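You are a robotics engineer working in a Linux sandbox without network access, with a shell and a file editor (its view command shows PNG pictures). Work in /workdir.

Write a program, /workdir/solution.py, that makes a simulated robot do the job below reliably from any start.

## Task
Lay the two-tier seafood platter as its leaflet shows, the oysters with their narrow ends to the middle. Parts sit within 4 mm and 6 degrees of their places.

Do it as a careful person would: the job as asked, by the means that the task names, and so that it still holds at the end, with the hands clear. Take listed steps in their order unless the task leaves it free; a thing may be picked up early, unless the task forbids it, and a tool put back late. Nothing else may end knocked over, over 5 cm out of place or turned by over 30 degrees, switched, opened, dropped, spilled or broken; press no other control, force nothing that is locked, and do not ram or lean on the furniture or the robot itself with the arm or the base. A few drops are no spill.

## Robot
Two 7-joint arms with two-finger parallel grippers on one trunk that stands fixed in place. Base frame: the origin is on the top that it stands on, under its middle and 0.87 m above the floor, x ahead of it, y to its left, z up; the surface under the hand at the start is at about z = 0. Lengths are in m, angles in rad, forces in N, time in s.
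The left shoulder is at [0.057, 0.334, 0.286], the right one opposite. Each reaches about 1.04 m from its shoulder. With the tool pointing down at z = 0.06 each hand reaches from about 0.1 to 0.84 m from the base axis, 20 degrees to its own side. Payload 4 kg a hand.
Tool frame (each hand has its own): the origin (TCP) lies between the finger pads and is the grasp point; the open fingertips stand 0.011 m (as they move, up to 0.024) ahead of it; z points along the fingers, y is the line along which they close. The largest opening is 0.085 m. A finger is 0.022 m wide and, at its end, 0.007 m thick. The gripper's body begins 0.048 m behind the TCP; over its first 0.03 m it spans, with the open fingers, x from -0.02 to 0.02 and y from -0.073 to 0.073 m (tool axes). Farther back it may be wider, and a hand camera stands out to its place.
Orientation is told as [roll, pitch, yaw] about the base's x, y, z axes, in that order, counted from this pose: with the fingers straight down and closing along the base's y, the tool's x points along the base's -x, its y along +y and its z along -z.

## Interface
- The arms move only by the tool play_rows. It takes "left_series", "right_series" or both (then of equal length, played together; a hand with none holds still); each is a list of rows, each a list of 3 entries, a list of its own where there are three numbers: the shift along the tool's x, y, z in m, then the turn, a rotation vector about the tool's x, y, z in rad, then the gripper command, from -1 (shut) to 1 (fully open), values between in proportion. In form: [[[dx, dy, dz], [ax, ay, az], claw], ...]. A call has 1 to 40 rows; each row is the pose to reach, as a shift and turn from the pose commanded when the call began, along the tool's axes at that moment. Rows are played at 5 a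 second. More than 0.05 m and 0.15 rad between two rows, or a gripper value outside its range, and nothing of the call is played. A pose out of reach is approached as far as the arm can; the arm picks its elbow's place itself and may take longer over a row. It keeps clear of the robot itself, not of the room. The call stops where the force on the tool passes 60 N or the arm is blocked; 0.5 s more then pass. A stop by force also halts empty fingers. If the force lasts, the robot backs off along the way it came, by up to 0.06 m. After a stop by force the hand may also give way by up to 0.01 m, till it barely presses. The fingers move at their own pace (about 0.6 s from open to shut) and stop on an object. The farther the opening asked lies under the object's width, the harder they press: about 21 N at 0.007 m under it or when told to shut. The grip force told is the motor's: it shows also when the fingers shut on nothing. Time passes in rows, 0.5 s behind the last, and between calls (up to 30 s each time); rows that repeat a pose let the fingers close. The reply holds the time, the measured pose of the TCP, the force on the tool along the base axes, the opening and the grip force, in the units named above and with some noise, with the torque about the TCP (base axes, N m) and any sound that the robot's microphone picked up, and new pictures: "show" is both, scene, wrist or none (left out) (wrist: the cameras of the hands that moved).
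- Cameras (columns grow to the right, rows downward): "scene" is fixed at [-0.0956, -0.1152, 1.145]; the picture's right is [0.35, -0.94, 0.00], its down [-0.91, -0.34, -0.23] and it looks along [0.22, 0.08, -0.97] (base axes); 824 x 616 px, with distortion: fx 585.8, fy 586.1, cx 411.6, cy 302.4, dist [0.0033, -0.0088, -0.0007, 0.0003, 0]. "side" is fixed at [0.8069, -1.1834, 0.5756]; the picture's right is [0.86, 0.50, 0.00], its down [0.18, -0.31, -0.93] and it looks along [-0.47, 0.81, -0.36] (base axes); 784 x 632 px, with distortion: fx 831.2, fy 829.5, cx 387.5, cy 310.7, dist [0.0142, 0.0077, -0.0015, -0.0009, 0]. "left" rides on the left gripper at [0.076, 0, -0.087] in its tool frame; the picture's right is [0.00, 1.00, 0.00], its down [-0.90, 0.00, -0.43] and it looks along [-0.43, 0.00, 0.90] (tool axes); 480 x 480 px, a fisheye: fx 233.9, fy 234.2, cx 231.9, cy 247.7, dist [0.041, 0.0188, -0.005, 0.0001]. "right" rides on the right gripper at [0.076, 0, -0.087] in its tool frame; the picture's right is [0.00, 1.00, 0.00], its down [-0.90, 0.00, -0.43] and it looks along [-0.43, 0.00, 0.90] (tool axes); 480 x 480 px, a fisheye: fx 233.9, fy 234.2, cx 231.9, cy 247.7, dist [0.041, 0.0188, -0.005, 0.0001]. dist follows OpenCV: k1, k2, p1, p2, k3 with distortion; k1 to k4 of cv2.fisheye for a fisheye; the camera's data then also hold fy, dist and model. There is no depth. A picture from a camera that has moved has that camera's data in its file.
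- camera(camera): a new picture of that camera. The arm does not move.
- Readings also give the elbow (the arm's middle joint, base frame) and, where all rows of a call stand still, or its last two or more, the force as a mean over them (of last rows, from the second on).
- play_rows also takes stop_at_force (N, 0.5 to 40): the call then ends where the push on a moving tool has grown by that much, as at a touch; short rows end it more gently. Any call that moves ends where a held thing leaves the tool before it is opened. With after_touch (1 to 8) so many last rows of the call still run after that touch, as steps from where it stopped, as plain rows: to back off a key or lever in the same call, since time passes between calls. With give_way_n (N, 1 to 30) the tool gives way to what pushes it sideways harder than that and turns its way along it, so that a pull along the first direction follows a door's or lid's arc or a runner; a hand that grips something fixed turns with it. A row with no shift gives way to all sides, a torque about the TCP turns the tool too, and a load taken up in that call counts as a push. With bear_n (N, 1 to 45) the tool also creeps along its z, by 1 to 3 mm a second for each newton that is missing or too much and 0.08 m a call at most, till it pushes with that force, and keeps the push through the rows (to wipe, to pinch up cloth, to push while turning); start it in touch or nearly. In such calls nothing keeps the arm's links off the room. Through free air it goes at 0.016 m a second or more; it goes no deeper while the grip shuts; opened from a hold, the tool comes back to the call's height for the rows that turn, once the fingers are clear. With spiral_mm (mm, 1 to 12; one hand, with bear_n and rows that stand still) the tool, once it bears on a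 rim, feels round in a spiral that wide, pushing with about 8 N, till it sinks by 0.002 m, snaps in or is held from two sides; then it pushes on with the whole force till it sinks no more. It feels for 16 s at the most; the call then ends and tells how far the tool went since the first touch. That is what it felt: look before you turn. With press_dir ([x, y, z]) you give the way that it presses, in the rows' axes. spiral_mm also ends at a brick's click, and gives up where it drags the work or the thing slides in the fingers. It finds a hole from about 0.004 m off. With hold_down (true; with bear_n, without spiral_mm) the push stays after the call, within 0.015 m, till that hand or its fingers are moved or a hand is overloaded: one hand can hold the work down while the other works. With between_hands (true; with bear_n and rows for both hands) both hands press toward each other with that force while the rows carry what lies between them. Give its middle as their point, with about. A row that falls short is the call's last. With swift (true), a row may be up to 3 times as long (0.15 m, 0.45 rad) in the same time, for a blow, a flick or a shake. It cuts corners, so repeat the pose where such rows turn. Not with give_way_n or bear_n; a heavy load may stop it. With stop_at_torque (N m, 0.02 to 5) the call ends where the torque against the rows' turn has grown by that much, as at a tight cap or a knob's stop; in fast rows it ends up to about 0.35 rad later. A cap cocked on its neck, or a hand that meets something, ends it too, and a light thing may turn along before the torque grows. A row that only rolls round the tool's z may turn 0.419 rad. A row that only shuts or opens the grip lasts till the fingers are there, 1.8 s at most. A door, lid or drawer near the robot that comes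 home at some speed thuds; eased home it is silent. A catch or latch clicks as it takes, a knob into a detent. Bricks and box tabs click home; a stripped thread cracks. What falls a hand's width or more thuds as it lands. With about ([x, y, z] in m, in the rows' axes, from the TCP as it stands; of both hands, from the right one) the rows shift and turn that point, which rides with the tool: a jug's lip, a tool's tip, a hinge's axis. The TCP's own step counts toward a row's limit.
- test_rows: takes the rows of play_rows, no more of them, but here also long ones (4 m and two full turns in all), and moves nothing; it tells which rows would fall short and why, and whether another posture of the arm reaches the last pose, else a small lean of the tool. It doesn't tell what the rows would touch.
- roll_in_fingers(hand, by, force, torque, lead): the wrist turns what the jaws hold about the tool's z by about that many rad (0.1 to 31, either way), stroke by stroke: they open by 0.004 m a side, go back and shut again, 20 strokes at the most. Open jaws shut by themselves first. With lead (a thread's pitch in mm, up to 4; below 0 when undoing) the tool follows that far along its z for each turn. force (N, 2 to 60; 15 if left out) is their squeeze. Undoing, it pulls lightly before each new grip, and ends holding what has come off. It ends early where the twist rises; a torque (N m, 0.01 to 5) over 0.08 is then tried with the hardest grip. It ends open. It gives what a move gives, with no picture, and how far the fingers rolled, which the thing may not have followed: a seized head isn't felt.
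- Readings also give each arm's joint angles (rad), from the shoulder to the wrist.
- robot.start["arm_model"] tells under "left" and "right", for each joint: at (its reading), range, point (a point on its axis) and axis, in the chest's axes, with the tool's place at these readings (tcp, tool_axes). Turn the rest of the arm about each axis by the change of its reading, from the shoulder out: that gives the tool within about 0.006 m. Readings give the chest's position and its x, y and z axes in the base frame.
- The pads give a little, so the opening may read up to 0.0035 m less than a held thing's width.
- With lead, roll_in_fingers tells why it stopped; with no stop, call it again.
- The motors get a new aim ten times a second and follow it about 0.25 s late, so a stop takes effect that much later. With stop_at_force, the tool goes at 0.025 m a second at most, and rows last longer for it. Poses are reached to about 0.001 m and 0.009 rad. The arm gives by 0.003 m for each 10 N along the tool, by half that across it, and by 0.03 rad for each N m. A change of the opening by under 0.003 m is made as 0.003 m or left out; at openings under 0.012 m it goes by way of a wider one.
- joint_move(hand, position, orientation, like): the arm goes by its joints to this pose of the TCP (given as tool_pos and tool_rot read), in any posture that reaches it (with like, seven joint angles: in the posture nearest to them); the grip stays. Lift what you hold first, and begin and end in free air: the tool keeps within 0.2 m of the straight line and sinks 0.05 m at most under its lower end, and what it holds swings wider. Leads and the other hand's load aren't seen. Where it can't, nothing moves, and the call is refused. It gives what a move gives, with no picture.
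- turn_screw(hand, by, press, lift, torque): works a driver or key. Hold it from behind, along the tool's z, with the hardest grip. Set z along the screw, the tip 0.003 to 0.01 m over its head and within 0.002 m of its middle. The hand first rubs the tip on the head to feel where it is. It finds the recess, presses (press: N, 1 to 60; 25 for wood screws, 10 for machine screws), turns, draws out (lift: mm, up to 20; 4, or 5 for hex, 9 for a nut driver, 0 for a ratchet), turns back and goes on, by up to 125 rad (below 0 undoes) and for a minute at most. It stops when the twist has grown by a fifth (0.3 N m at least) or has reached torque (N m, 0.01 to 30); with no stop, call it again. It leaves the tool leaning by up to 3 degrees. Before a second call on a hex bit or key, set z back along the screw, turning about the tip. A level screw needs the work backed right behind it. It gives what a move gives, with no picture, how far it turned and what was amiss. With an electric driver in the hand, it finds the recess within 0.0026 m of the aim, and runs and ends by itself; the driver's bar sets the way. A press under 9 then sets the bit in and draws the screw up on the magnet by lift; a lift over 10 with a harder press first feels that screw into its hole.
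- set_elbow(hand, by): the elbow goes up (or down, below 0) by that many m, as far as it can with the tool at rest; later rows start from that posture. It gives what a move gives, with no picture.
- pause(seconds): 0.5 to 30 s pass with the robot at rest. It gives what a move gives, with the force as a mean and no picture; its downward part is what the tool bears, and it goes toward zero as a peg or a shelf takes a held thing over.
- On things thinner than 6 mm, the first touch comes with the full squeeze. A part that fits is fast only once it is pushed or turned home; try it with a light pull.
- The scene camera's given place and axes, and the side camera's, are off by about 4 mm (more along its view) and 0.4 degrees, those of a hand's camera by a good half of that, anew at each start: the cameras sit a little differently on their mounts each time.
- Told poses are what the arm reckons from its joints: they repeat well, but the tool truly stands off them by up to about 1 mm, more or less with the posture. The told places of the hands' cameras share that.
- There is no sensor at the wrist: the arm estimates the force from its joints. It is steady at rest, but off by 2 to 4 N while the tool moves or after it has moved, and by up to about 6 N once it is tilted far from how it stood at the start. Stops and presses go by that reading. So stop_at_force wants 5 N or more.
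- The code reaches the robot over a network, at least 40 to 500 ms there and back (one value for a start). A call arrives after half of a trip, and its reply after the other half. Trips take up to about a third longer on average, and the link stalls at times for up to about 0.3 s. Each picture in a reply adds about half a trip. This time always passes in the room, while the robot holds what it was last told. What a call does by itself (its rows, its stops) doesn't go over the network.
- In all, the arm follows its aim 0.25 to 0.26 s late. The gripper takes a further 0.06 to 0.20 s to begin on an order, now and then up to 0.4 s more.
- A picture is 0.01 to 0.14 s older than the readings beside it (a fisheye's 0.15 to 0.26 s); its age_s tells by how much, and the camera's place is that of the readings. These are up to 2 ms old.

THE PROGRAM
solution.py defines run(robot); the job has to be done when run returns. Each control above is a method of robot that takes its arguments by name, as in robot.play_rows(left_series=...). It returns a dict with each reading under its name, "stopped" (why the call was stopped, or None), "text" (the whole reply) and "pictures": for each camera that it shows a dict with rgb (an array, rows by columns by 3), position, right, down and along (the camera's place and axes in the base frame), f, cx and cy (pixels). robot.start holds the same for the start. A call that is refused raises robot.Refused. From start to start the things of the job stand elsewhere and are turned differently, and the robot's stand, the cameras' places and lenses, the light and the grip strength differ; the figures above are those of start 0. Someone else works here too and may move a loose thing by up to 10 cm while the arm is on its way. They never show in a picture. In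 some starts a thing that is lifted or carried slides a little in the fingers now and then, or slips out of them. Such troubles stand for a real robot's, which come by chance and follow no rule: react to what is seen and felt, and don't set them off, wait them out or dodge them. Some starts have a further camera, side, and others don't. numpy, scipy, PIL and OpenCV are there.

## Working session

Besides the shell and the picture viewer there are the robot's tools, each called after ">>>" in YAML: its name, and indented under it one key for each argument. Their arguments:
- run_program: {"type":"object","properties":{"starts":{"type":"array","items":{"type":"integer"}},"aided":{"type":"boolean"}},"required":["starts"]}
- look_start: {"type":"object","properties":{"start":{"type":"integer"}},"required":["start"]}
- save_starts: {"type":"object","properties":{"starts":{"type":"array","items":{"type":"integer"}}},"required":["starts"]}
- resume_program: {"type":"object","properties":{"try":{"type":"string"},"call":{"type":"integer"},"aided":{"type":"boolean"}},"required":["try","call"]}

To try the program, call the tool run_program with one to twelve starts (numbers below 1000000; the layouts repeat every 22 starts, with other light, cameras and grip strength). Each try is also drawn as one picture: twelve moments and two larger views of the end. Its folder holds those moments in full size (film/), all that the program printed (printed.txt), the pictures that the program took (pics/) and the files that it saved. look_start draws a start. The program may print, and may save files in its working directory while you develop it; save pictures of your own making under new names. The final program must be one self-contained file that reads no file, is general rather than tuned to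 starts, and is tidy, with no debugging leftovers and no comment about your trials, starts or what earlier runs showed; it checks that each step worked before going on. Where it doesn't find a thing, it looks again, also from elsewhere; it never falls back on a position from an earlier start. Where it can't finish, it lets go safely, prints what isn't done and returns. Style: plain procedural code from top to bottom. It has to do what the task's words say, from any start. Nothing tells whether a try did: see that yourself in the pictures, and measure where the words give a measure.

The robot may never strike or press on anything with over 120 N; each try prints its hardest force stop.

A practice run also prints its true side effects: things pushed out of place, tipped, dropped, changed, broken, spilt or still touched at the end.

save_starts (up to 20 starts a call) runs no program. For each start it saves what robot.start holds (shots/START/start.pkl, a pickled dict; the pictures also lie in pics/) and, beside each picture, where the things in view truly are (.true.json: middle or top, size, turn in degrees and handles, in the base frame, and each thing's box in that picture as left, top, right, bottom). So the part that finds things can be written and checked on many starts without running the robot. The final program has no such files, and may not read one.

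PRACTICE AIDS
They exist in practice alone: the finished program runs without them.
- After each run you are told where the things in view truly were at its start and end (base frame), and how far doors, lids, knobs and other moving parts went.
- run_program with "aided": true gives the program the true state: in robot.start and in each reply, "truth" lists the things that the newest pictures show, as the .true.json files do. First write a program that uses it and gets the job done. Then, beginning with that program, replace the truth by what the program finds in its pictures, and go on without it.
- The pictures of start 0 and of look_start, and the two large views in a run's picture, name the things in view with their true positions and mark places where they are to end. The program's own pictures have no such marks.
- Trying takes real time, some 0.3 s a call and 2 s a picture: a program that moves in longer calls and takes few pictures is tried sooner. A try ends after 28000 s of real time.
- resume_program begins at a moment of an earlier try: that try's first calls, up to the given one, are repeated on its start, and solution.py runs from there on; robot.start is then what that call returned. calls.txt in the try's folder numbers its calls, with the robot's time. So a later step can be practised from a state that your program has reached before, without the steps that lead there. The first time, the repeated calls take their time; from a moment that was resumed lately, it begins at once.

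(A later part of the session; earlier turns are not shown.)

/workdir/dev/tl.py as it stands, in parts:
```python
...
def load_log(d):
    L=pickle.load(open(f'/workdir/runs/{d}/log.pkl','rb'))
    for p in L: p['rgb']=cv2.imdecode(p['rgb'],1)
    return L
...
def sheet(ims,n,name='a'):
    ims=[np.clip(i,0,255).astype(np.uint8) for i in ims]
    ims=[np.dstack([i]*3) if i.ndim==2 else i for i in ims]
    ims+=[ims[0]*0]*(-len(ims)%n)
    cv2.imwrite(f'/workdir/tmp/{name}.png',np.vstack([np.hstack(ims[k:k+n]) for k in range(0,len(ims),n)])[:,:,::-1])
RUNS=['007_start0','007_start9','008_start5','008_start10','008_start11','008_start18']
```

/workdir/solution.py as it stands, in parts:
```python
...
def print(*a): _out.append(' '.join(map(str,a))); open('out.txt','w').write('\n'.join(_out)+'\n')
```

```bash
cd /workdir && cat src/c_plan.py
```

```text
# -------------------------------------------------------------- kinematics

WRIST_BACK = 0.309
HAND_BALLS = np.array([
    [0, 0, 0, 0.025], [0, 0.03, -0.005, 0.018], [0, -0.03, -0.005, 0.018],
    [0, 0.048, -0.06, 0.028], [0, -0.048, -0.06, 0.028], [0.076, 0, -0.095, 0.025],
    [0.04, 0, -0.16, 0.042], [0, 0, -0.11, 0.042], [0, 0, -0.17, 0.046],
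    [0, 0, -0.24, 0.046], [0, 0, -WRIST_BACK, 0.055]])
MAST = [([0, 0, 0], [0, 0, 0.06], 0.05), ([-0.08, 0, 0.105], [0.062, 0, 0.105], 0.028),
        ([0, 0, 0.11], [-0.2, 0, 0.9], 0.025), ([-0.15, -0.06, 0.85], [-0.15, 0.06, 0.85], 0.08)]


def read_arm(start, hand):
    model = start["arm_model"][hand]
    chest = make_pose(start["chest position"])
    chest[:3, :3] = np.array(start["chest axes"]).T
    tool = make_pose(model["tcp"], Rotation.from_matrix(np.array(model["tool_axes"]).T).as_rotvec())
    axes = np.array(model["axis"]) @ chest[:3, :3].T
    points = transform(chest, np.array(model["point"]))
    return SimpleNamespace(at=np.array(model["at"]), limits=np.array(model["range"]),
                           axes=axes / np.linalg.norm(axes, axis=1, keepdims=True), points=points,
                           tool=chest @ tool, shoulder=np.r_[points[0, :2], points[1, 2]])


def forward(arm, joints):
    """Tool poses, joint places and joint axes for rows of joint angles."""
    moved = np.tile(np.eye(4), (len(joints), 1, 1))
    step = moved.copy()
    points, axes = [], []
    for point, axis, angle in zip(arm.points, arm.axes, (joints - arm.at).T):
        points.append(moved[:, :3, :3] @ point + moved[:, :3, 3])
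        axes.append(moved[:, :3, :3] @ axis)
        step[:, :3, :3] = Rotation.from_rotvec(angle[:, None] * axis).as_matrix()
        step[:, :3, 3] = point - step[:, :3, :3] @ point
        moved = moved @ step
    return moved @ arm.tool, np.stack(points, 1), np.stack(axes, 1)


def follow(arm, joints, poses, rounds=3):
    """Reach the poses with the least joint motion; also tell what error is left."""
    for _ in range(rounds):
        tool, points, axes = forward(arm, joints)
        turn = Rotation.from_matrix(poses[:, :3, :3] @ tool[:, :3, :3].transpose(0, 2, 1))
        error = np.c_[poses[:, :3, 3] - tool[:, :3, 3], 0.3 * turn.as_rotvec()]
        slopes = np.concatenate([np.cross(axes, tool[:, None, :3, 3] - points), 0.3 * axes], 2)
        normal = slopes.transpose(0, 2, 1) @ slopes + 1e-5 * np.eye(6)
        change = (slopes @ np.linalg.solve(normal, error[..., None]))[..., 0]
        joints = joints + change / np.maximum(1, np.abs(change).max(1, keepdims=True) / 0.6)
    return joints, np.linalg.norm(error, axis=1)


def wrist_of(stances):
    return stances[..., :3] - WRIST_BACK * stance_pose(stances)[..., :3, 2]


def postures(arm, stances, swing):
    """Elbow-up joint angles for the stances, with the elbow swung aside by about swing."""
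    offset = wrist_of(stances) - arm.shoulder
    bearing = np.arctan2(offset[:, 1], offset[:, 0])
    signs = np.sign(forward(arm, np.zeros((1, 7)))[2][0].sum(1))
    joints = np.tile([0, 0.7, 0, 1.8, 0, 0.7, 0.0], (len(stances), 1))
    joints[:, 0], joints[:, 2] = bearing + swing, -1.2 * swing
    tool = forward(arm, joints * signs)[0]
    joints[:, 6] = np.arctan2(-tool[:, 0, 1], tool[:, 1, 1]) - stances[:, 3]
    joints, error = follow(arm, joints * signs, stance_pose(stances), 10)
    return wrap(joints), error


def joint_room(arm, joints):
    room = np.minimum(joints - arm.limits[:, 0], arm.limits[:, 1] - joints)
    return (room * [1, 1, 1, 3, 1, 1, 1]).min(1)


# --------------------------------------------------------------- clearance

def other(hand):
    return "left" if hand == "right" else "right"


def joints_now(job, hand):
    return np.array(job.now[hand + "_joint angles"])


def ball_room(job, hand, centres, radii):
    """Free room between balls on an arm and the robot's body or the edge of the work area."""
    tool, points, _ = forward(job.arms[other(hand)], joints_now(job, other(hand))[None])
    shoulder, elbow, wrist = points[0, [1, 3, 5]]
    rods = MAST + [(arm.shoulder * [1, 1, 0], arm.shoulder, 0.048) for arm in job.arms.values()]
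    rods += [(shoulder, elbow, 0.08), (elbow, wrist, 0.08), (wrist, tool[0, :3, 3], 0.11)]
    room = np.full(centres.shape[:-1], np.inf)
    for a, b, radius in rods:
        along = np.subtract(b, a)
        share = np.clip((centres - a) @ along / (along @ along), 0, 1)
        room = np.minimum(room, np.linalg.norm(centres - a - share[..., None] * along, axis=-1) - radius)
    x, y, z = np.moveaxis(centres, -1, 0)
    middle = job.platter[:3, 3]
    spots = np.array([middle] + [part.pose[:3, 3] for part in job.parts])
    wall = max(middle[1] + 0.56, spots[:, 1].max() + 0.09) - y
    clutter = np.maximum(y - min(middle[1] - 0.62, spots[:, 1].min() - 0.1), z - 0.33)
    leaflet = np.max([0.87 * (middle[0] + 0.175 - x) + 0.5 * z, z - 0.3, abs(y - middle[1]) - 0.29], 0)
    leaflet = np.maximum(leaflet, np.where(abs(y - middle[1]) > 0.15, leaflet + 0.02, leaflet))
    return (np.min([room, wall, clutter, leaflet], 0) - radii).min(-1)


def arm_room(job, hand, joints):
    tool, points, _ = forward(job.arms[hand], joints)
    links = [points[:, 2], points[:, 3], (points[:, 3] + points[:, 4]) / 2, points[:, 4]]
    centres = np.concatenate([transform(tool, HAND_BALLS[:, :3]), np.stack(links, 1)], 1)
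    return ball_room(job, hand, centres, np.r_[HAND_BALLS[:, 3], 0.045, 0.06, 0.05, 0.045])


def body_points(kind):
    """Points on the surface of a part, in its own frame."""
    size = KINDS[kind]
    if kind == "oyster":
        return np.vstack([circle(1, 0.018, 24) * [0.04, 0.024, 1], circle(0.01, 0.02, 4)])
    if kind == "stand":
        legs = [polar(LEG_CIRCLE, LEG_ANGLES, z) for z in np.arange(0, 0.09, 0.012)]
        return np.vstack(legs + [circle(size.radius, size.height, 32)])
    if kind == "dish":
        return np.vstack([circle(size.radius, size.height, 64), circle(size.radius, 0.012, 32)])
    return np.vstack([circle(size.radius, size.height, 16), circle(size.radius, size.height / 2, 16),
                      circle(size.radius / 2, size.height, 6)])


def obstacles(job, without=None):
    platter = [circle(PLATTER_RADIUS, PLATTER_RIM_Z, 120), polar(LEG_CIRCLE, LEG_ANGLES, SOCKET_Z)]
    parts = [transform(part.pose, body_points(part.kind)) for part in job.parts if part is not without]
    return np.vstack([transform(job.platter, np.vstack(platter))] + parts)


def safe_height(job):
    return max(0.2, obstacles(job)[:, 2].max() + 0.09)


def tip_reach(opening):
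    """How far the fingertips stand ahead of the TCP at this opening."""
    return 0.024 - 0.013 * (max(opening - 0.01, 0) / 0.075) ** 2.2


def hand_room(stances, opening, points):
    """Free room between the hand at each stance and the points or the counter."""
    half, tip = opening / 2, tip_reach(opening)
    boxes = np.array([
        [[-0.011, half - 0.008, tip - 0.04], [0.011, half + 0.007, tip]],
        [[-0.011, half - 0.008, tip - 0.04], [0.011, half + 0.013, tip - 0.02]],
        [[-0.019, -1, -0.048], [0.019, min(half + 0.04, 0.075), tip - 0.039]],
        [[-0.02, -1, -0.1], [0.02, 0.075, -0.048]],
        [[-0.04, -1, -0.3], [0.04, 0.045, -0.078]],
        [[0.04, -1, -0.12], [0.097, 0.018, -0.074]],
        [[0, -1, -0.18], [0.075, 0.047, -0.14]]])
    poses = stance_pose(stances)
    local = transform(np.linalg.inv(poses), points).astype(np.float32)
    local[..., 1] = np.abs(local[..., 1])
    room = np.full(len(stances), 0.1)
    for low, high in boxes.astype(np.float32):
        gap = np.linalg.norm(local - np.clip(local, low, high), axis=-1)
        corners = np.array([[low[0], 0, high[2]], [high[0], 0, high[2]]])
        above = transform(poses, corners)[..., 2].min(1) + (0.01 if high[2] > 0 else -0.004)
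        room = np.min([room, gap.min(1, initial=0.1), above], 0)
    return room


# ---------------------------------------------------------------- planning

def squeeze_cost(room, least, plenty):
    """Nothing where there is plenty of room, rising as it shrinks, endless under the least."""
    return np.where(room < least, np.inf, np.clip((plenty - room) / (plenty - least), 0, 1) ** 2)


def stance_cost(job, hand, stances, opening, points):
    reach = np.linalg.norm(wrist_of(stances) - job.arms[hand].shoulder, axis=1)
    balls = transform(stance_pose(stances), HAND_BALLS[:, :3])
    cost = squeeze_cost(reach, 0.252, 0.28) + squeeze_cost(-reach, -0.71, -0.66)
    cost += 2 * squeeze_cost(ball_room(job, hand, balls, HAND_BALLS[:, 3]), 0.005, 0.045)
    able = np.isfinite(cost)
    if able.any():
        near = points[np.linalg.norm(points[:, :2] - stances[:, :2].mean(0), axis=1) < 0.25]
        cost[able] += 2 * squeeze_cost(hand_room(stances[able], opening, near), 0.001, 0.015)
    return cost


def posture_cost(job, hand, joints, error):
    cost = squeeze_cost(joint_room(job.arms[hand], joints), 0.08, 0.35)
    cost += squeeze_cost(arm_room(job, hand, joints), 0.003, 0.04)
    return np.where(error < 0.01, cost, np.inf)


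def grips(kind):
    """The stances at which an upright part can be held, in its own frame."""
    size = KINDS[kind]
    if kind == "stand":
        holds = [(LEG_CIRCLE, at, at + side) for at in (33.75, 56.25) for side in (-90, 90)]
    elif kind == "dish":
        holds = [(size.radius - 0.002, 0, side) for side in (-90, 90)]
    elif kind == "oyster":
        holds = [(0.006, 0, yaw) for yaw in (0, 180)]
    else:
        holds = [(0, 0, yaw) for yaw in np.arange(0, 360 / size.folds, 18)]
    stances = []
    for pitch in np.radians([0, 8, -8, 15, -15, 21, -21, 27, -27, 33, -33, 39, -39, 45, 51]):
        edge = 0.012 * np.sin(pitch) if kind in ("oyster", "dish", "urchin") else 0
        depth = (size.grip_z - size.tip_z - (0.011 - abs(edge)) * abs(np.sin(pitch))) / np.cos(pitch)
        pad = np.array([-edge, 0, tip_reach(size.width) - depth])
        for radius, bearing, yaw in holds:
            stance = np.r_[polar(radius, np.radians(bearing), size.grip_z), np.radians(yaw), pitch]
            stance[:3] -= stance_pose(stance)[:3, :3] @ pad
            stances.append(stance)
    return np.array(stances)


def grip_stances(pose, stances, turn=0.0):
    """Stances given in an upright part's frame, once it is turned and put at the pose."""
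    yaw = yaw_of(pose) + turn
    placed = transform(make_pose(pose[:3, 3], yaw * UP), stances[:, :3])
    return np.c_[placed, stances[:, 3] + yaw, stances[:, 4]]


def carry_way(arm, starts, ends):
    """Stances from start to end that lead the wrist in a bow round the shoulder."""
    share = np.linspace(0, 1, 11)[:, None]
    way = starts + share[..., None] * (ends - starts)
    first, last = [(wrist_of(s) - arm.shoulder) @ [1, 1j, 0] for s in (starts, ends)]
    radius = abs(first) + share * (abs(last) - abs(first))
    radius += np.maximum(0.38 - radius, 0) * np.sin(np.pi * share)
    bearing = np.angle(first) + share * (np.angle(last) - np.angle(first))
    way[..., :2] += (polar(radius, bearing, 0) + arm.shoulder - wrist_of(way))[..., :2]
    return way


def plan_move(job, part, picks, places, pairs, hands=HANDS):
    """The best ways of carrying a part, for (pick, place) pairs of stances, best first."""
    size = KINDS[part.kind]
    points = obstacles(job, part)
    plans = []
    for hand in sorted(hands, key=lambda name: name != size.hand):
        extra = 1.5 * (hand != size.hand)
        if plans and min(plan.cost for plan in plans) < extra + 1:
            break
        arm = job.arms[hand]
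        pick_cost = stance_cost(job, hand, picks, size.width + 0.016, points)
        pick_cost += 2 * np.abs(picks[:, 4]) + 2 * np.maximum(-picks[:, 4], 0) + extra
        place_cost = stance_cost(job, hand, places, size.width + 0.01, points)
        i, j = np.tile(pairs, (2, 1)).T
        turn = wrap(places[j, 3] - picks[i, 3])
        turn[len(pairs):] -= np.copysign(2 * np.pi, turn[len(pairs):])
        rough = pick_cost[i] + place_cost[j] + 0.1 * np.abs(turn) ** 1.5
        order = np.argsort(rough)[:min(np.isfinite(rough).sum(), 900)]
        for begin in range(0, len(order), 60):
            if plans and min(plan.cost for plan in plans) < rough[order[begin]] + 0.7:
                break
            k = np.repeat(order[begin:begin + 60], 3)
            swing = np.tile([0, 0.6, -0.6], len(k) // 3)
            starts, ends = picks[i[k]], places[j[k]]
            ends[:, 3] = starts[:, 3] + turn[k]
            level = np.maximum(starts[:, 2], ends[:, 2]) + 0.05
            way = carry_way(arm, at_height(starts, level), at_height(ends, level))
            joints, error = postures(arm, starts, swing)
            above, above_error = follow(arm, joints, stance_pose(at_height(starts, safe_height(job))), 6)
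            cost = np.maximum(posture_cost(job, hand, joints, error), posture_cost(job, hand, above, above_error))
            for stances in [*way, ends, at_height(ends, safe_height(job))]:
                joints, error = follow(arm, joints, stance_pose(stances), 4)
                cost = np.maximum(cost, posture_cost(job, hand, joints, error))
            cost += rough[k] + 0.2 * np.abs(swing)
            plans += [SimpleNamespace(hand=hand, cost=cost[n], pick=starts[n], place=ends[n],
                                      index=j[k[n]], joints=above[n])
                      for n in np.flatnonzero(np.isfinite(cost))]
    return sorted(plans, key=lambda plan: plan.cost)


def plan_upright(job, part, goals, hands=HANDS):
    """Plans that take an upright part to one of the goal poses."""
    folds = KINDS[part.kind].folds
    turns = np.arange(folds) * 2 * np.pi / folds
    held = grips(part.kind)
    picks = np.vstack([grip_stances(part.pose, held, turn) for turn in turns])
    places = np.vstack([grip_stances(goal, held, turn) for goal in goals for turn in turns])
    same_grip = np.subtract.outer(np.arange(len(picks)), np.arange(len(places))) % len(held) == 0
    plans = plan_move(job, part, picks, places, np.argwhere(same_grip), hands)
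    for plan in plans:
        plan.goal = plan.index // (folds * len(held))
    return plans


def goal_pose(job, place):
    kind, bearing, distance, z = place
    yaw = {"oyster": np.radians(bearing), "urchin": -np.pi / 2}.get(kind, 0)
    return job.platter @ make_pose(polar(distance, np.radians(bearing), z), yaw * UP)


def park_stance(job, hand):
    side = 0.38 if hand == "left" else -0.38
    return np.array([0.42, job.platter[1, 3] + side, 0.3, np.sign(side) * 1.0, 0])
```

```bash
cd /workdir && cat src/d_move.py dev/aided.py dev/tl.py
```

```text
# ------------------------------------------------------------------ motion

class Trouble(Exception):
    """A step did not go as planned and has to be begun afresh."""


def tool_now(job, hand):
    pose = make_pose(job.now[hand + "_tool_pos"])
    pose[:3, :3] = Rotation.from_euler("xyz", job.now[hand + "_tool_rot"]).as_matrix() * [-1, 1, -1]
    return pose


def difference(a, b):
    """The shift and the turn, in a's axes, that lead from pose a to pose b."""
    change = np.linalg.inv(a) @ b
    return change[:3, 3], Rotation.from_matrix(change[:3, :3]).as_rotvec()


def as_rows(job, hand, origin, poses):
    claw = float(np.clip(2 * job.opening[hand] / 0.085 - 1, -1, 1))
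    return [[*(entry.tolist() for entry in difference(origin, pose)), claw] for pose in poses]


def eased(way, step):
    """Poses a row apart along the way, with a soft start and a soft end."""
    legs = [difference(a, b) for a, b in zip(way, way[1:])]
    ends = np.cumsum([0] + [max(np.linalg.norm(shift) / step, np.linalg.norm(turn) / 0.13, 1e-6)
                            for shift, turn in legs])
    count = int(np.ceil(ends[-1])) + 3
    speed = np.minimum(np.minimum(np.arange(count) + 1, count - np.arange(count)) / 4, 1)
    poses = []
    for at in np.interp(np.cumsum(speed) / speed.sum() * ends[-1], ends, np.arange(len(ends))):
        leg = min(int(at), len(legs) - 1)
        poses.append(way[leg] @ make_pose(*(np.array(legs[leg]) * (at - leg))))
    return poses


def glide(job, hand, way, step=0.03, **options):
    """Move the tool through the poses and let it settle; return why it stopped early, if it did."""
    origin = tool_now(job, hand)
    poses = eased([origin, *way], step) + [way[-1]] * 2
    for begin in range(0, len(poses), 40):
        rows = as_rows(job, hand, origin, poses[begin:begin + 40])
        job.now = job.robot.play_rows(**{hand + "_series": rows}, **options)
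        if job.now["stopped"]:
            break
        origin = poses[begin + len(rows) - 1]
    return job.now["stopped"]


def arrive(job, hand, way, step=0.03, **options):
    stopped = glide(job, hand, way, step, **options)
    shift, turn = difference(tool_now(job, hand), way[-1])
    if stopped or np.linalg.norm(shift) > 0.003 or np.linalg.norm(turn) > 0.03:
        raise Trouble(stopped or f"the {hand} hand fell short")


def in_reach(job, hand, way):
    rows = as_rows(job, hand, tool_now(job, hand), way)
    return "would fall short" not in job.robot.test_rows(**{hand + "_series": rows})["text"]


def set_fingers(job, hand, opening):
    job.opening[hand] = opening
    job.now = job.robot.play_rows(**{hand + "_series": as_rows(job, hand, np.eye(4), [np.eye(4)] * 3)})
    return job.now[hand + "_opening"]


def rise(job, hand):
    tool = tool_now(job, hand)
    if tool[2, 3] < safe_height(job) - 0.005:
        glide(job, hand, [shifted(tool, (safe_height(job) - tool[2, 3]) * UP)])


def route_room(job, hand, route):
    joints = np.vstack([np.linspace(a, b, 16) for a, b in zip(route, route[1:])])
    heights = forward(job.arms[hand], joints)[0][:, 2, 3]
    return min(arm_room(job, hand, joints).min(), heights.min() - safe_height(job) + 0.06)


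def swing_to(job, hand, joints):
    """Take the empty hand to a posture, high above the things on the counter."""
    rise(job, hand)
    arm, now = job.arms[hand], joints_now(job, hand)
    home = postures(arm, park_stance(job, hand)[None], 0)[0][0]
    stops = [[], [np.r_[home[:6], (now[6] + joints[6]) / 2]],
             [np.r_[home[:6], now[6]], np.r_[home[:6], joints[6]]]]
    route = max(stops, key=lambda via: min(route_room(job, hand, [now, *via, joints]), 0.01))
    for posture in route + [joints]:
        tool = forward(arm, posture[None])[0][0]
        angles = Rotation.from_matrix(tool[:3, :3] * [-1, 1, -1]).as_euler("xyz")
        try:
            job.now = job.robot.joint_move(hand=hand, position=tool[:3, 3].tolist(),
                                           orientation=angles.tolist(), like=posture.tolist())
        except job.robot.Refused as refusal:
            raise Trouble(str(refusal))
        if job.now["stopped"]:
            raise Trouble(job.now["stopped"])


def swing_to_any(job, hand, stances):
    """Go to whichever of the stances is easiest to take up."""
    swing = np.tile([0, 0.6, -0.6], len(stances))
    joints, error = postures(job.arms[hand], np.repeat(stances, 3, 0), swing)
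    cost = posture_cost(job, hand, joints, error) + 0.2 * np.abs(swing)
    cost += 0.05 * np.abs(joints - joints_now(job, hand)).max(1)
    if not np.isfinite(cost).any():
        raise Trouble(f"the {hand} arm has no posture for that place")
    swing_to(job, hand, joints[np.argmin(cost)])
    return stances[np.argmin(cost) // 3]


def park(job, hand):
    stance = park_stance(job, hand)
    if np.linalg.norm(tool_now(job, hand)[:3, 3] - stance[:3]) > 0.02:
        swing_to_any(job, hand, stance + np.outer([0, -0.4, 0.4], [0, 0, 0, 1, 0]))


LOG=[]
def snap(job,cam,tag,part=None):
    r=job.robot.camera(camera=cam); p=dict(r['pictures'][cam])
    p['rgb']=cv2.imencode('.png',p['rgb'])[1]
    p.update(tag=tag,cam=cam,truth=r['truth'],kind=part and part.kind,near=part and part.pose.copy(),read={k:v for k,v in job.now.items() if k not in('pictures','text','truth','arm_model')})
    LOG.append(p); job.truth=r['truth']
def sync(job,part,near=None):
    near=part.pose if near is None else near
    t=min((t for t in job.truth if NAMES[t['name']]==part.kind),key=lambda t:np.linalg.norm(true_pose(t)[:3,3]-near[:3,3]))
    d=true_pose(t)[:3,3]-near[:3,3]
    return true_pose(t),f"d={np.round(d*1000,1)} yaw={np.degrees(wrap(yaw_of(true_pose(t))-yaw_of(near),2*np.pi/KINDS[part.kind].folds)):.1f} tilt={t['tilt']}"
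def view_stance(target,yaw,pitch,distance):
    stance=np.r_[target,yaw,pitch]
    stance[:3]-=stance_pose(stance)[:3,:3]@(np.array([0.076,0,-0.087])+distance*np.array([-0.34,0,0.94]))
    return stance
def one(job,part,goals):
    size=KINDS[part.kind]
    park(job,other(size.hand))
    plans=plan_upright(job,part,goals,[size.hand])
    if not plans or plans[0].cost>3:
        park(job,size.hand); plans=plan_upright(job,part,goals)
    if not plans: raise Trouble('no plan')
    tried=[]
    for plan in plans:
        if any(np.abs(plan.pick-t).max()<0.3 for t in tried): continue
        tried.append(plan.pick)
        hand=plan.hand
        swing_to(job,hand,plan.joints)
        floor=obstacles(job,part)[:,2].max()+0.015
        level=plan.pick[2]-part.pose[2,3]+floor
        way=stance_pose(carry_way(job.arms[hand],at_height(plan.pick,level)[None],at_height(plan.place,level)[None])[:,0])
        full=[stance_pose(plan.pick),*way,stance_pose(plan.place)]
        txt=job.robot.test_rows(**{hand+'_series':as_rows(job,hand,tool_now(job,hand),full)})['text']
        print(part.kind,hand,'pick',plan.pick,'place',plan.place,'cost %.1f'%plan.cost,'dq %.2f'%np.abs(joints_now(job,hand)-plan.joints).max(),txt,'t',job.now['t'])
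        if 'short' not in txt: break
        if len(tried)>3: raise Trouble('no reach')
    set_fingers(job,hand,size.width+0.016)
    snap(job,hand,'high',part); P,s=sync(job,part)
    if apart(P,part.pose)>0.002: part.pose=P; raise Trouble('MOVED at high '+s)
    pick=stance_pose(plan.pick)
    arrive(job,hand,[shifted(pick,0.045*UP)])
    snap(job,hand,'low',part); P,s=sync(job,part)
    if apart(P,part.pose)>0.002: part.pose=P; raise Trouble('MOVED at low '+s)
    arrive(job,hand,[pick],0.005,stop_at_force=10)
    e=difference(tool_now(job,hand),pick)
    w=set_fingers(job,hand,{'urchin':0.041,'lemon':0.0425,'oyster':0.043,'pot':0.042}.get(part.kind,0)); w=(w,job.now[hand+'_gripper_force'])
    held=np.linalg.inv(tool_now(job,hand))@part.pose
    print('   grip',w,'err',e[0]*1000,e[1])
    try:
        arrive(job,hand,[way[0]],0.015)
        snap(job,hand,'lifted',part); LOG[-1]['near']=tool_now(job,hand)@held; print('   lifted',sync(job,part,tool_now(job,hand)@held)[1],job.now[hand+'_opening'])
        place=stance_pose(plan.place)
        arrive(job,hand,[*way[1:],shifted(place,(0.03 if part.kind=='stand' else 0.02)*UP)])
        snap(job,hand,'above',part); LOG[-1]['near']=tool_now(job,hand)@held; P,s=sync(job,part,tool_now(job,hand)@held); print('   above',s,job.now[hand+'_opening'])
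        if 'tilt=0' in s or s[-2]=='=':
            place=place@held@np.linalg.inv(P)@tool_now(job,hand)
            arrive(job,hand,[shifted(place,(0.03 if part.kind=='stand' else 0.02)*UP)])
        st=glide(job,hand,[shifted(place,-0.012*UP)],0.003,stop_at_force=6)
        print('   touch dz %.1f'%((tool_now(job,hand)[2,3]-place[2,3])*1000),bool(st),job.now[hand+'_wrist_force'])
    except Trouble:
        print(job.now['text'][-400:])
        set_fingers(job,hand,size.width+0.012)
        snap(job,hand,'lost',part); P,s=sync(job,part,tool_now(job,hand)@held); part.pose=P; print('   LOST',s,P[:3,3])
        rise(job,hand); snap(job,hand,'lost',part)
        raise
    set_fingers(job,hand,size.width+0.01)
    part.pose=goals[plan.goal]
    glide(job,hand,[shifted(tool_now(job,hand),0.045*UP)],0.012)
    snap(job,hand,'placed',part); P,s=sync(job,part); print('   placed',s); part.pose=P
    return plan.goal
def run(robot):
    s=robot.start
    job=SimpleNamespace(robot=robot,now=s,arms={h:read_arm(s,h) for h in HANDS},parts=[],opening={h:0.085 for h in HANDS})
    def load(T):
        job.parts=[]
        for t in T:
            if t['name']=='ice platter': job.platter=true_pose(t)
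            else: job.parts.append(SimpleNamespace(kind=NAMES[t['name']],pose=true_pose(t),done=False))
    load(s['truth'])
    try:
        for hand in HANDS: park(job,hand)
        snap(job,'scene','scene'); load(job.truth)
        mid=job.platter[:3,3]+SOCKET_Z*UP
        for hand in HANDS[::-1]:
            park(job,other(hand)); snap(job,other(hand),'park')
            b=np.arctan2(*(mid-job.arms[hand].shoulder)[[1,0]])
            for yaw,pitch in ((b-1.57,0.25),(b+1.57,0.25)):
                swing_to_any(job,hand,view_stance(mid,yaw,pitch,0.28)[None]); glide(job,hand,[tool_now(job,hand)]); snap(job,hand,'calib')
                arrive(job,hand,[stance_pose(view_stance(mid,yaw,pitch,0.16))]); snap(job,hand,'calib')
        for x,y,yaw in ((0.45,mid[1]-0.35,0),(0.17,-0.15,0.6),(0.2,-0.47,-0.3)):
            swing_to_any(job,'right',np.array([view_stance([x,y,0.03],yaw+d,p,0.33) for d in (0,0.4,-0.4) for p in (0.3,0.5)])); glide(job,'right',[tool_now(job,'right')]); snap(job,'right','survey')
        if len(job.truth)==16: load(job.truth)
        for step in LEAFLET:
            free=list(step)
            for part in sorted([p for p in job.parts if p.kind in [f[0] for f in step]],key=lambda p:np.linalg.norm(p.pose[:2,3]-job.arms[KINDS[p.kind].hand].shoulder[:2])):
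                mine=[f for f in free if f[0]==part.kind]
                for attempt in range(3):
                    try:
                        free.remove(mine[one(job,part,[goal_pose(job,f) for f in mine])]); break
                    except Trouble as e:
                        print('TROUBLE',e)
                        for h in HANDS: rise(job,h)
        for hand in HANDS[::-1]:
            park(job,other(hand))
            for yaw in (0,3.14):
                swing_to_any(job,hand,view_stance(mid,yaw,0.2,0.36)[None]); glide(job,hand,[tool_now(job,hand)]); snap(job,hand,'final')
        for hand in HANDS: park(job,hand)
        snap(job,'scene','final')
    finally:
        pickle.dump(LOG,open('log.pkl','wb'))
import pickle, json, glob, time
NAMES={'lemon half':'lemon','sauce pot':'pot','oyster':'oyster','ring stand':'stand','ice dish':'dish','sea urchin':'urchin','ice platter':'platter'}
def true_pose(t):
    yaw=np.radians(t['yaw']+(90 if t['name']=='ice platter' else 0))
    return make_pose([t['centre'][0],t['centre'][1],t['foot_top_z'][0] if t['tilt']<1 else t['centre'][2]-t['size'][2]/2],yaw*UP)
def load_start(i):
    s=pickle.load(open(f'/workdir/shots/{i}/start.pkl','rb')); T={}
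    for f in glob.glob(f'/workdir/shots/{i}/pics/*.true.json'):
        for t in json.load(open(f))['things']: T[(t['name'],tuple(t['centre']))]=t
    return s,list(T.values())
np.set_printoptions(precision=3,suppress=True,linewidth=200)
def load_log(d):
    L=pickle.load(open(f'/workdir/runs/{d}/log.pkl','rb'))
    for p in L: p['rgb']=cv2.imdecode(p['rgb'],1)
    return L
def truth_near(p,kind=None,near=None):
    kind=kind or p['kind']; near=p['near'] if near is None else near
    t=min((t for t in p['truth'] if NAMES[t['name']]==kind),key=lambda t:np.linalg.norm(true_pose(t)[:3,3]-near[:3,3]))
    return true_pose(t)
def patch(view,pose,z,hx,hy,res,img=None):
    a=-np.arange(-hx,hx,res)-res/2; b=-np.arange(-hy,hy,res)-res/2
    X=np.stack(np.broadcast_arrays(a[:,None],b[None,:],z),-1)
    uv=project(view,X@pose[:3,:3].T+pose[:3,3]).astype(np.float32)
    return cv2.remap(view.rgb if img is None else img,uv,None,cv2.INTER_CUBIC)
def sheet(ims,n,name='a'):
    ims=[np.clip(i,0,255).astype(np.uint8) for i in ims]
    ims=[np.dstack([i]*3) if i.ndim==2 else i for i in ims]
    ims+=[ims[0]*0]*(-len(ims)%n)
    cv2.imwrite(f'/workdir/tmp/{name}.png',np.vstack([np.hstack(ims[k:k+n]) for k in range(0,len(ims),n)])[:,:,::-1])
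RUNS=['007_start0','007_start9','008_start5','008_start10','008_start11','008_start18']
```

View /workdir/start0/pics/000_scene.png

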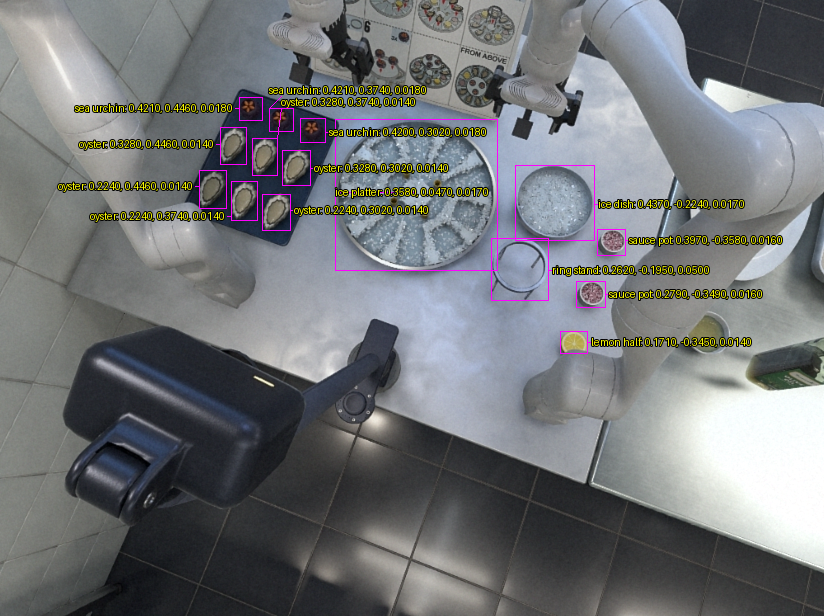

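```bash
cd /workdir && cat tmp/v1.py tmp/pl.py tmp/mont.py; cat shots/0/pics/*scene.true.json | head -c 1500; python3 -c "
import cv2,scipy,numpy;print(cv2.__version__,scipy.__version__,numpy.__version__)"
```

```text
for f in ('src/a_head.py','src/b_cam.py','dev/tl.py'): exec(open(f).read())
ims=[]
for d in RUNS[2:5]:
    L=load_log(d)
    for p in [p for p in L if p['kind']=='oyster' and p['tag']=='low'][-6:]+[p for p in L if p['kind']=='oyster' and p['tag']=='above'][:2]:
        v=make_view(p,np.eye(4)); ims.append(patch(v,truth_near(p),0.018,0.048,0.032,0.0003))
sheet(ims,8)
import sys
for f in ('src/a_head.py','src/c_plan.py','dev/tl.py'): exec(open(f).read())
for i in map(int,sys.argv[1:]):
    s,T=load_start(i)
    job=SimpleNamespace(now=dict(s),arms={h:read_arm(s,h) for h in HANDS},parts=[])
    for t in T:
        if t['name']=='ice platter': job.platter=true_pose(t)
        else: job.parts.append(SimpleNamespace(kind=NAMES[t['name']],pose=true_pose(t),done=False))
    for h in HANDS: job.now[h+'_joint angles']=postures(job.arms[h],park_stance(job,h)[None],0)[0][0]
    out=[];t0=time.time()
    for step in LEAFLET:
        free=list(step)
        for part in sorted([p for p in job.parts if p.kind in [f[0] for f in step]],key=lambda p:np.linalg.norm(p.pose[:2,3]-job.arms[KINDS[p.kind].hand].shoulder[:2])):
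            mine=[f for f in free if f[0]==part.kind]
            plans=plan_upright(job,part,[goal_pose(job,f) for f in mine])
            if not plans: out.append(f'{part.kind}:NONE'); g=0
            else:
                p=plans[0]; g=p.goal; out.append(f'{part.kind[0]}:{p.hand[0].upper()}{np.degrees(p.pick[4]):.0f}/{p.cost:.1f}')
            part.pose=goal_pose(job,mine[g]); free.remove(mine[g])
    print(i,' '.join(out),f'{time.time()-t0:.0f}s',flush=True)
import cv2, numpy as np, pickle
for g in range(0,22,6):
    ims=[]
    for i in range(g,min(g+6,22)):
        s=pickle.load(open(f'shots/{i}/start.pkl','rb'))
        im=s['pictures']['scene']['rgb'][:,:,::-1].copy()
        im=cv2.resize(im,(660,494)); cv2.putText(im,str(i),(10,480),0,1,(0,255,255),2)
        ims.append(im)
    while len(ims)<6: ims.append(ims[0]*0)
    cv2.imwrite(f'tmp/m{g}.png',np.vstack([np.hstack(ims[:3]),np.hstack(ims[3:])]))
{"time_s": 0.0, "things": [{"name": "ice platter", "centre": [0.358, 0.047, 0.017], "size": [0.322, 0.322, 0.034], "yaw": -92.0, "tilt": 0, "foot_top_z": [0.0, 0.034], "box": [335, 119, 497, 270]}, {"name": "ring stand", "centre": [0.262, -0.195, 0.05], "size": [0.102, 0.102, 0.1], "yaw": -85.0, "tilt": 0, "foot_top_z": [0.0, 0.1], "box": [491, 238, 548, 300]}, {"name": "ice dish", "centre": [0.437, -0.224, 0.017], "size": [0.156, 0.156, 0.034], "yaw": -92.0, "tilt": 0, "foot_top_z": [0.0, 0.034], "box": [515, 165, 594, 240]}, {"name": "sauce pot", "centre": [0.397, -0.358, 0.016], "size": [0.048, 0.048, 0.031], "yaw": 111.0, "tilt": 0, "foot_top_z": [0.0, 0.031], "box": [597, 229, 625, 255]}, {"name": "oyster", "centre": [0.224, 0.446, 0.014], "size": [0.079, 0.048, 0.02], "yaw": 0.0, "tilt": 0, "foot_top_z": [0.004, 0.024], "box": [199, 170, 226, 208]}, {"name": "oyster",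 "centre": [0.224, 0.374, 0.014], "size": [0.079, 0.048, 0.02], "yaw": 5.0, "tilt": 0, "foot_top_z": [0.004, 0.024], "box": [231, 181, 257, 220]}, {"name": "oyster", "centre": [0.224, 0.302, 0.014], "size": [0.079, 0.048, 0.02], "yaw": -5.0, "tilt": 0, "foot_top_z": [0.004, 0.024], "box": [262, 194, 290, 230]}, {"name": "lemon half", "centre": [0.171, -0.345, 0.014], "size": [0.05, 0.05, 0.028], "yaw": 131.0, "tilt": 0, "foot_top_z": [0.0, 0.028], "box": [560, 331, 587, 353]}, {"name": "sauce pot", "centre": [0.279, -0.349, 0.016], "size": [0.048, 0.048, 0.031], "yaw": 179.0, "tilt": 0, "foot_top_z": [0.0, 4.12.0 1.16.1 2.3.5
```

```bash
cd /workdir && cat > tmp/v2.py <<'E'
import sys
for f in ('src/a_head.py','src/b_cam.py','dev/tl.py'): exec(open(f).read())
L=load_log(RUNS[int(sys.argv[1])])
print([(i,p['tag'],p['kind'],p['cam']) for i,p in enumerate(L)][:30])
ims=[p['rgb'] for p in L if p['tag'] in ('park','calib','survey')][:12]
sheet(ims,4)
E
python3 tmp/v2.py 2
```

```text
[(0, 'scene', None, 'scene'), (1, 'park', None, 'right'), (2, 'calib', None, 'left'), (3, 'calib', None, 'left'), (4, 'calib', None, 'left'), (5, 'calib', None, 'left'), (6, 'park', None, 'left'), (7, 'calib', None, 'right'), (8, 'calib', None, 'right'), (9, 'calib', None, 'right'), (10, 'calib', None, 'right'), (11, 'survey', None, 'right'), (12, 'survey', None, 'right'), (13, 'survey', None, 'right'), (14, 'high', 'lemon', 'left'), (15, 'low', 'lemon', 'left'), (16, 'lifted', 'lemon', 'left'), (17, 'above', 'lemon', 'left'), (18, 'placed', 'lemon', 'left'), (19, 'high', 'lemon', 'right'), (20, 'low', 'lemon', 'right'), (21, 'lifted', 'lemon', 'right'), (22, 'lost', 'lemon', 'right'), (23, 'lost', 'lemon', 'right'), (24, 'high', 'lemon', 'right'), (25, 'low', 'lemon', 'right'), (26, 'lifted',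 'lemon', 'right'), (27, 'above', 'lemon', 'right'), (28, 'placed', 'lemon', 'right'), (29, 'high', 'pot', 'right')]
```

View /workdir/tmp/a.png

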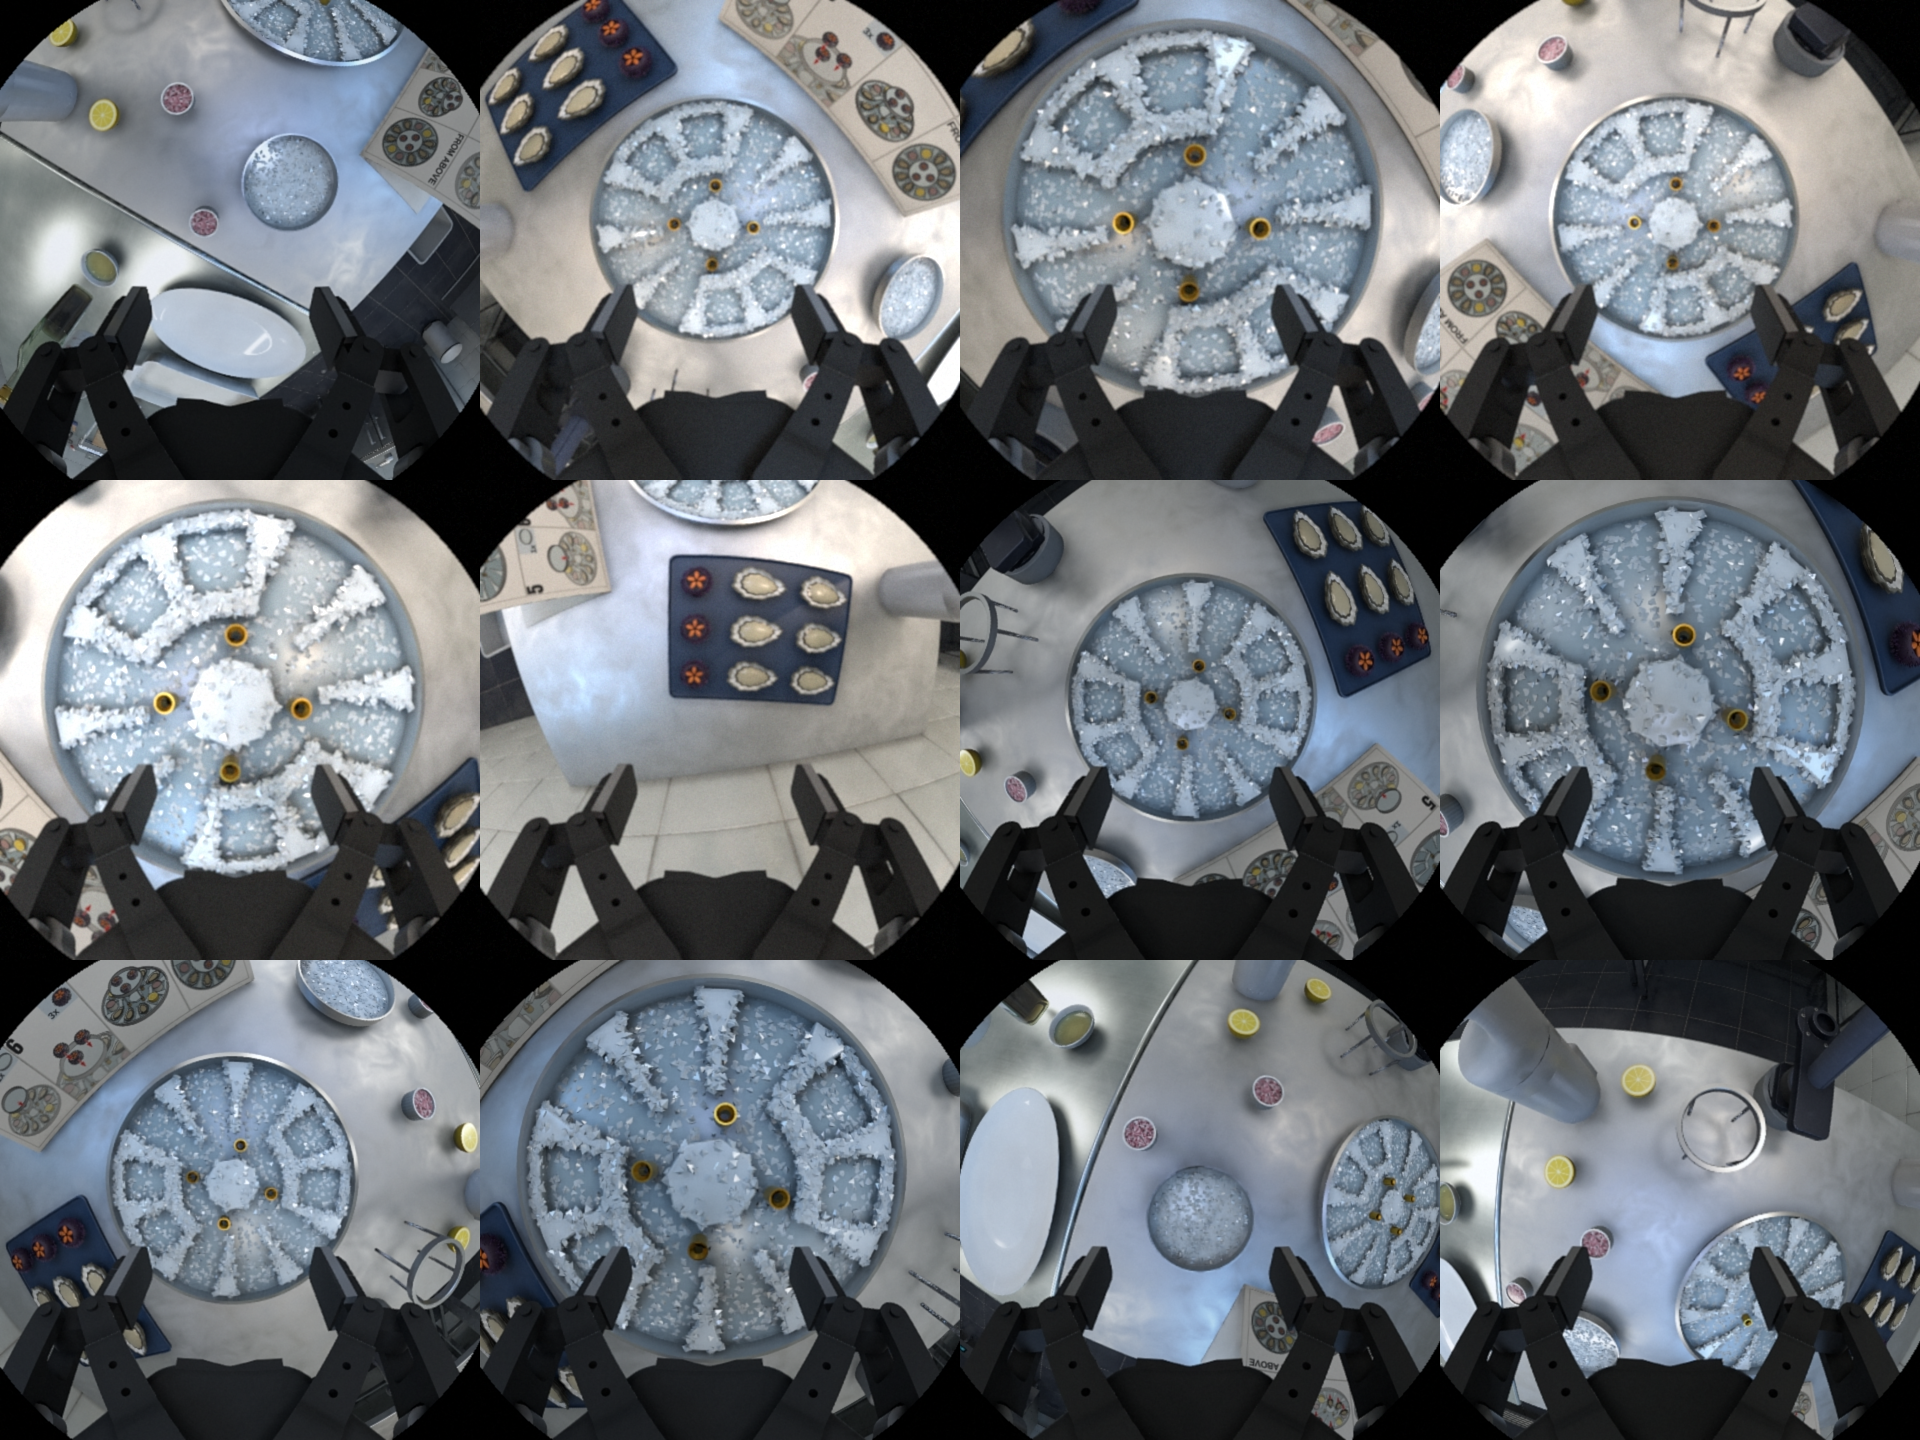

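```bash
cd /workdir && cat > tmp/v3.py <<'E'
import sys
for f in ('src/a_head.py','src/b_cam.py','dev/tl.py'): exec(open(f).read())
L=load_log(RUNS[int(sys.argv[1])])
ims=[]
for k in sys.argv[2:]:
    ps=[p for p in L if p['kind']==k][-5:]
    ims+=[cv2.resize(p['rgb'],(400,400),interpolation=cv2.INTER_AREA) for p in ps]
sheet(ims,5)
E
python3 tmp/v3.py 3 pot stand dish urchin
```

```text
(no output)
```

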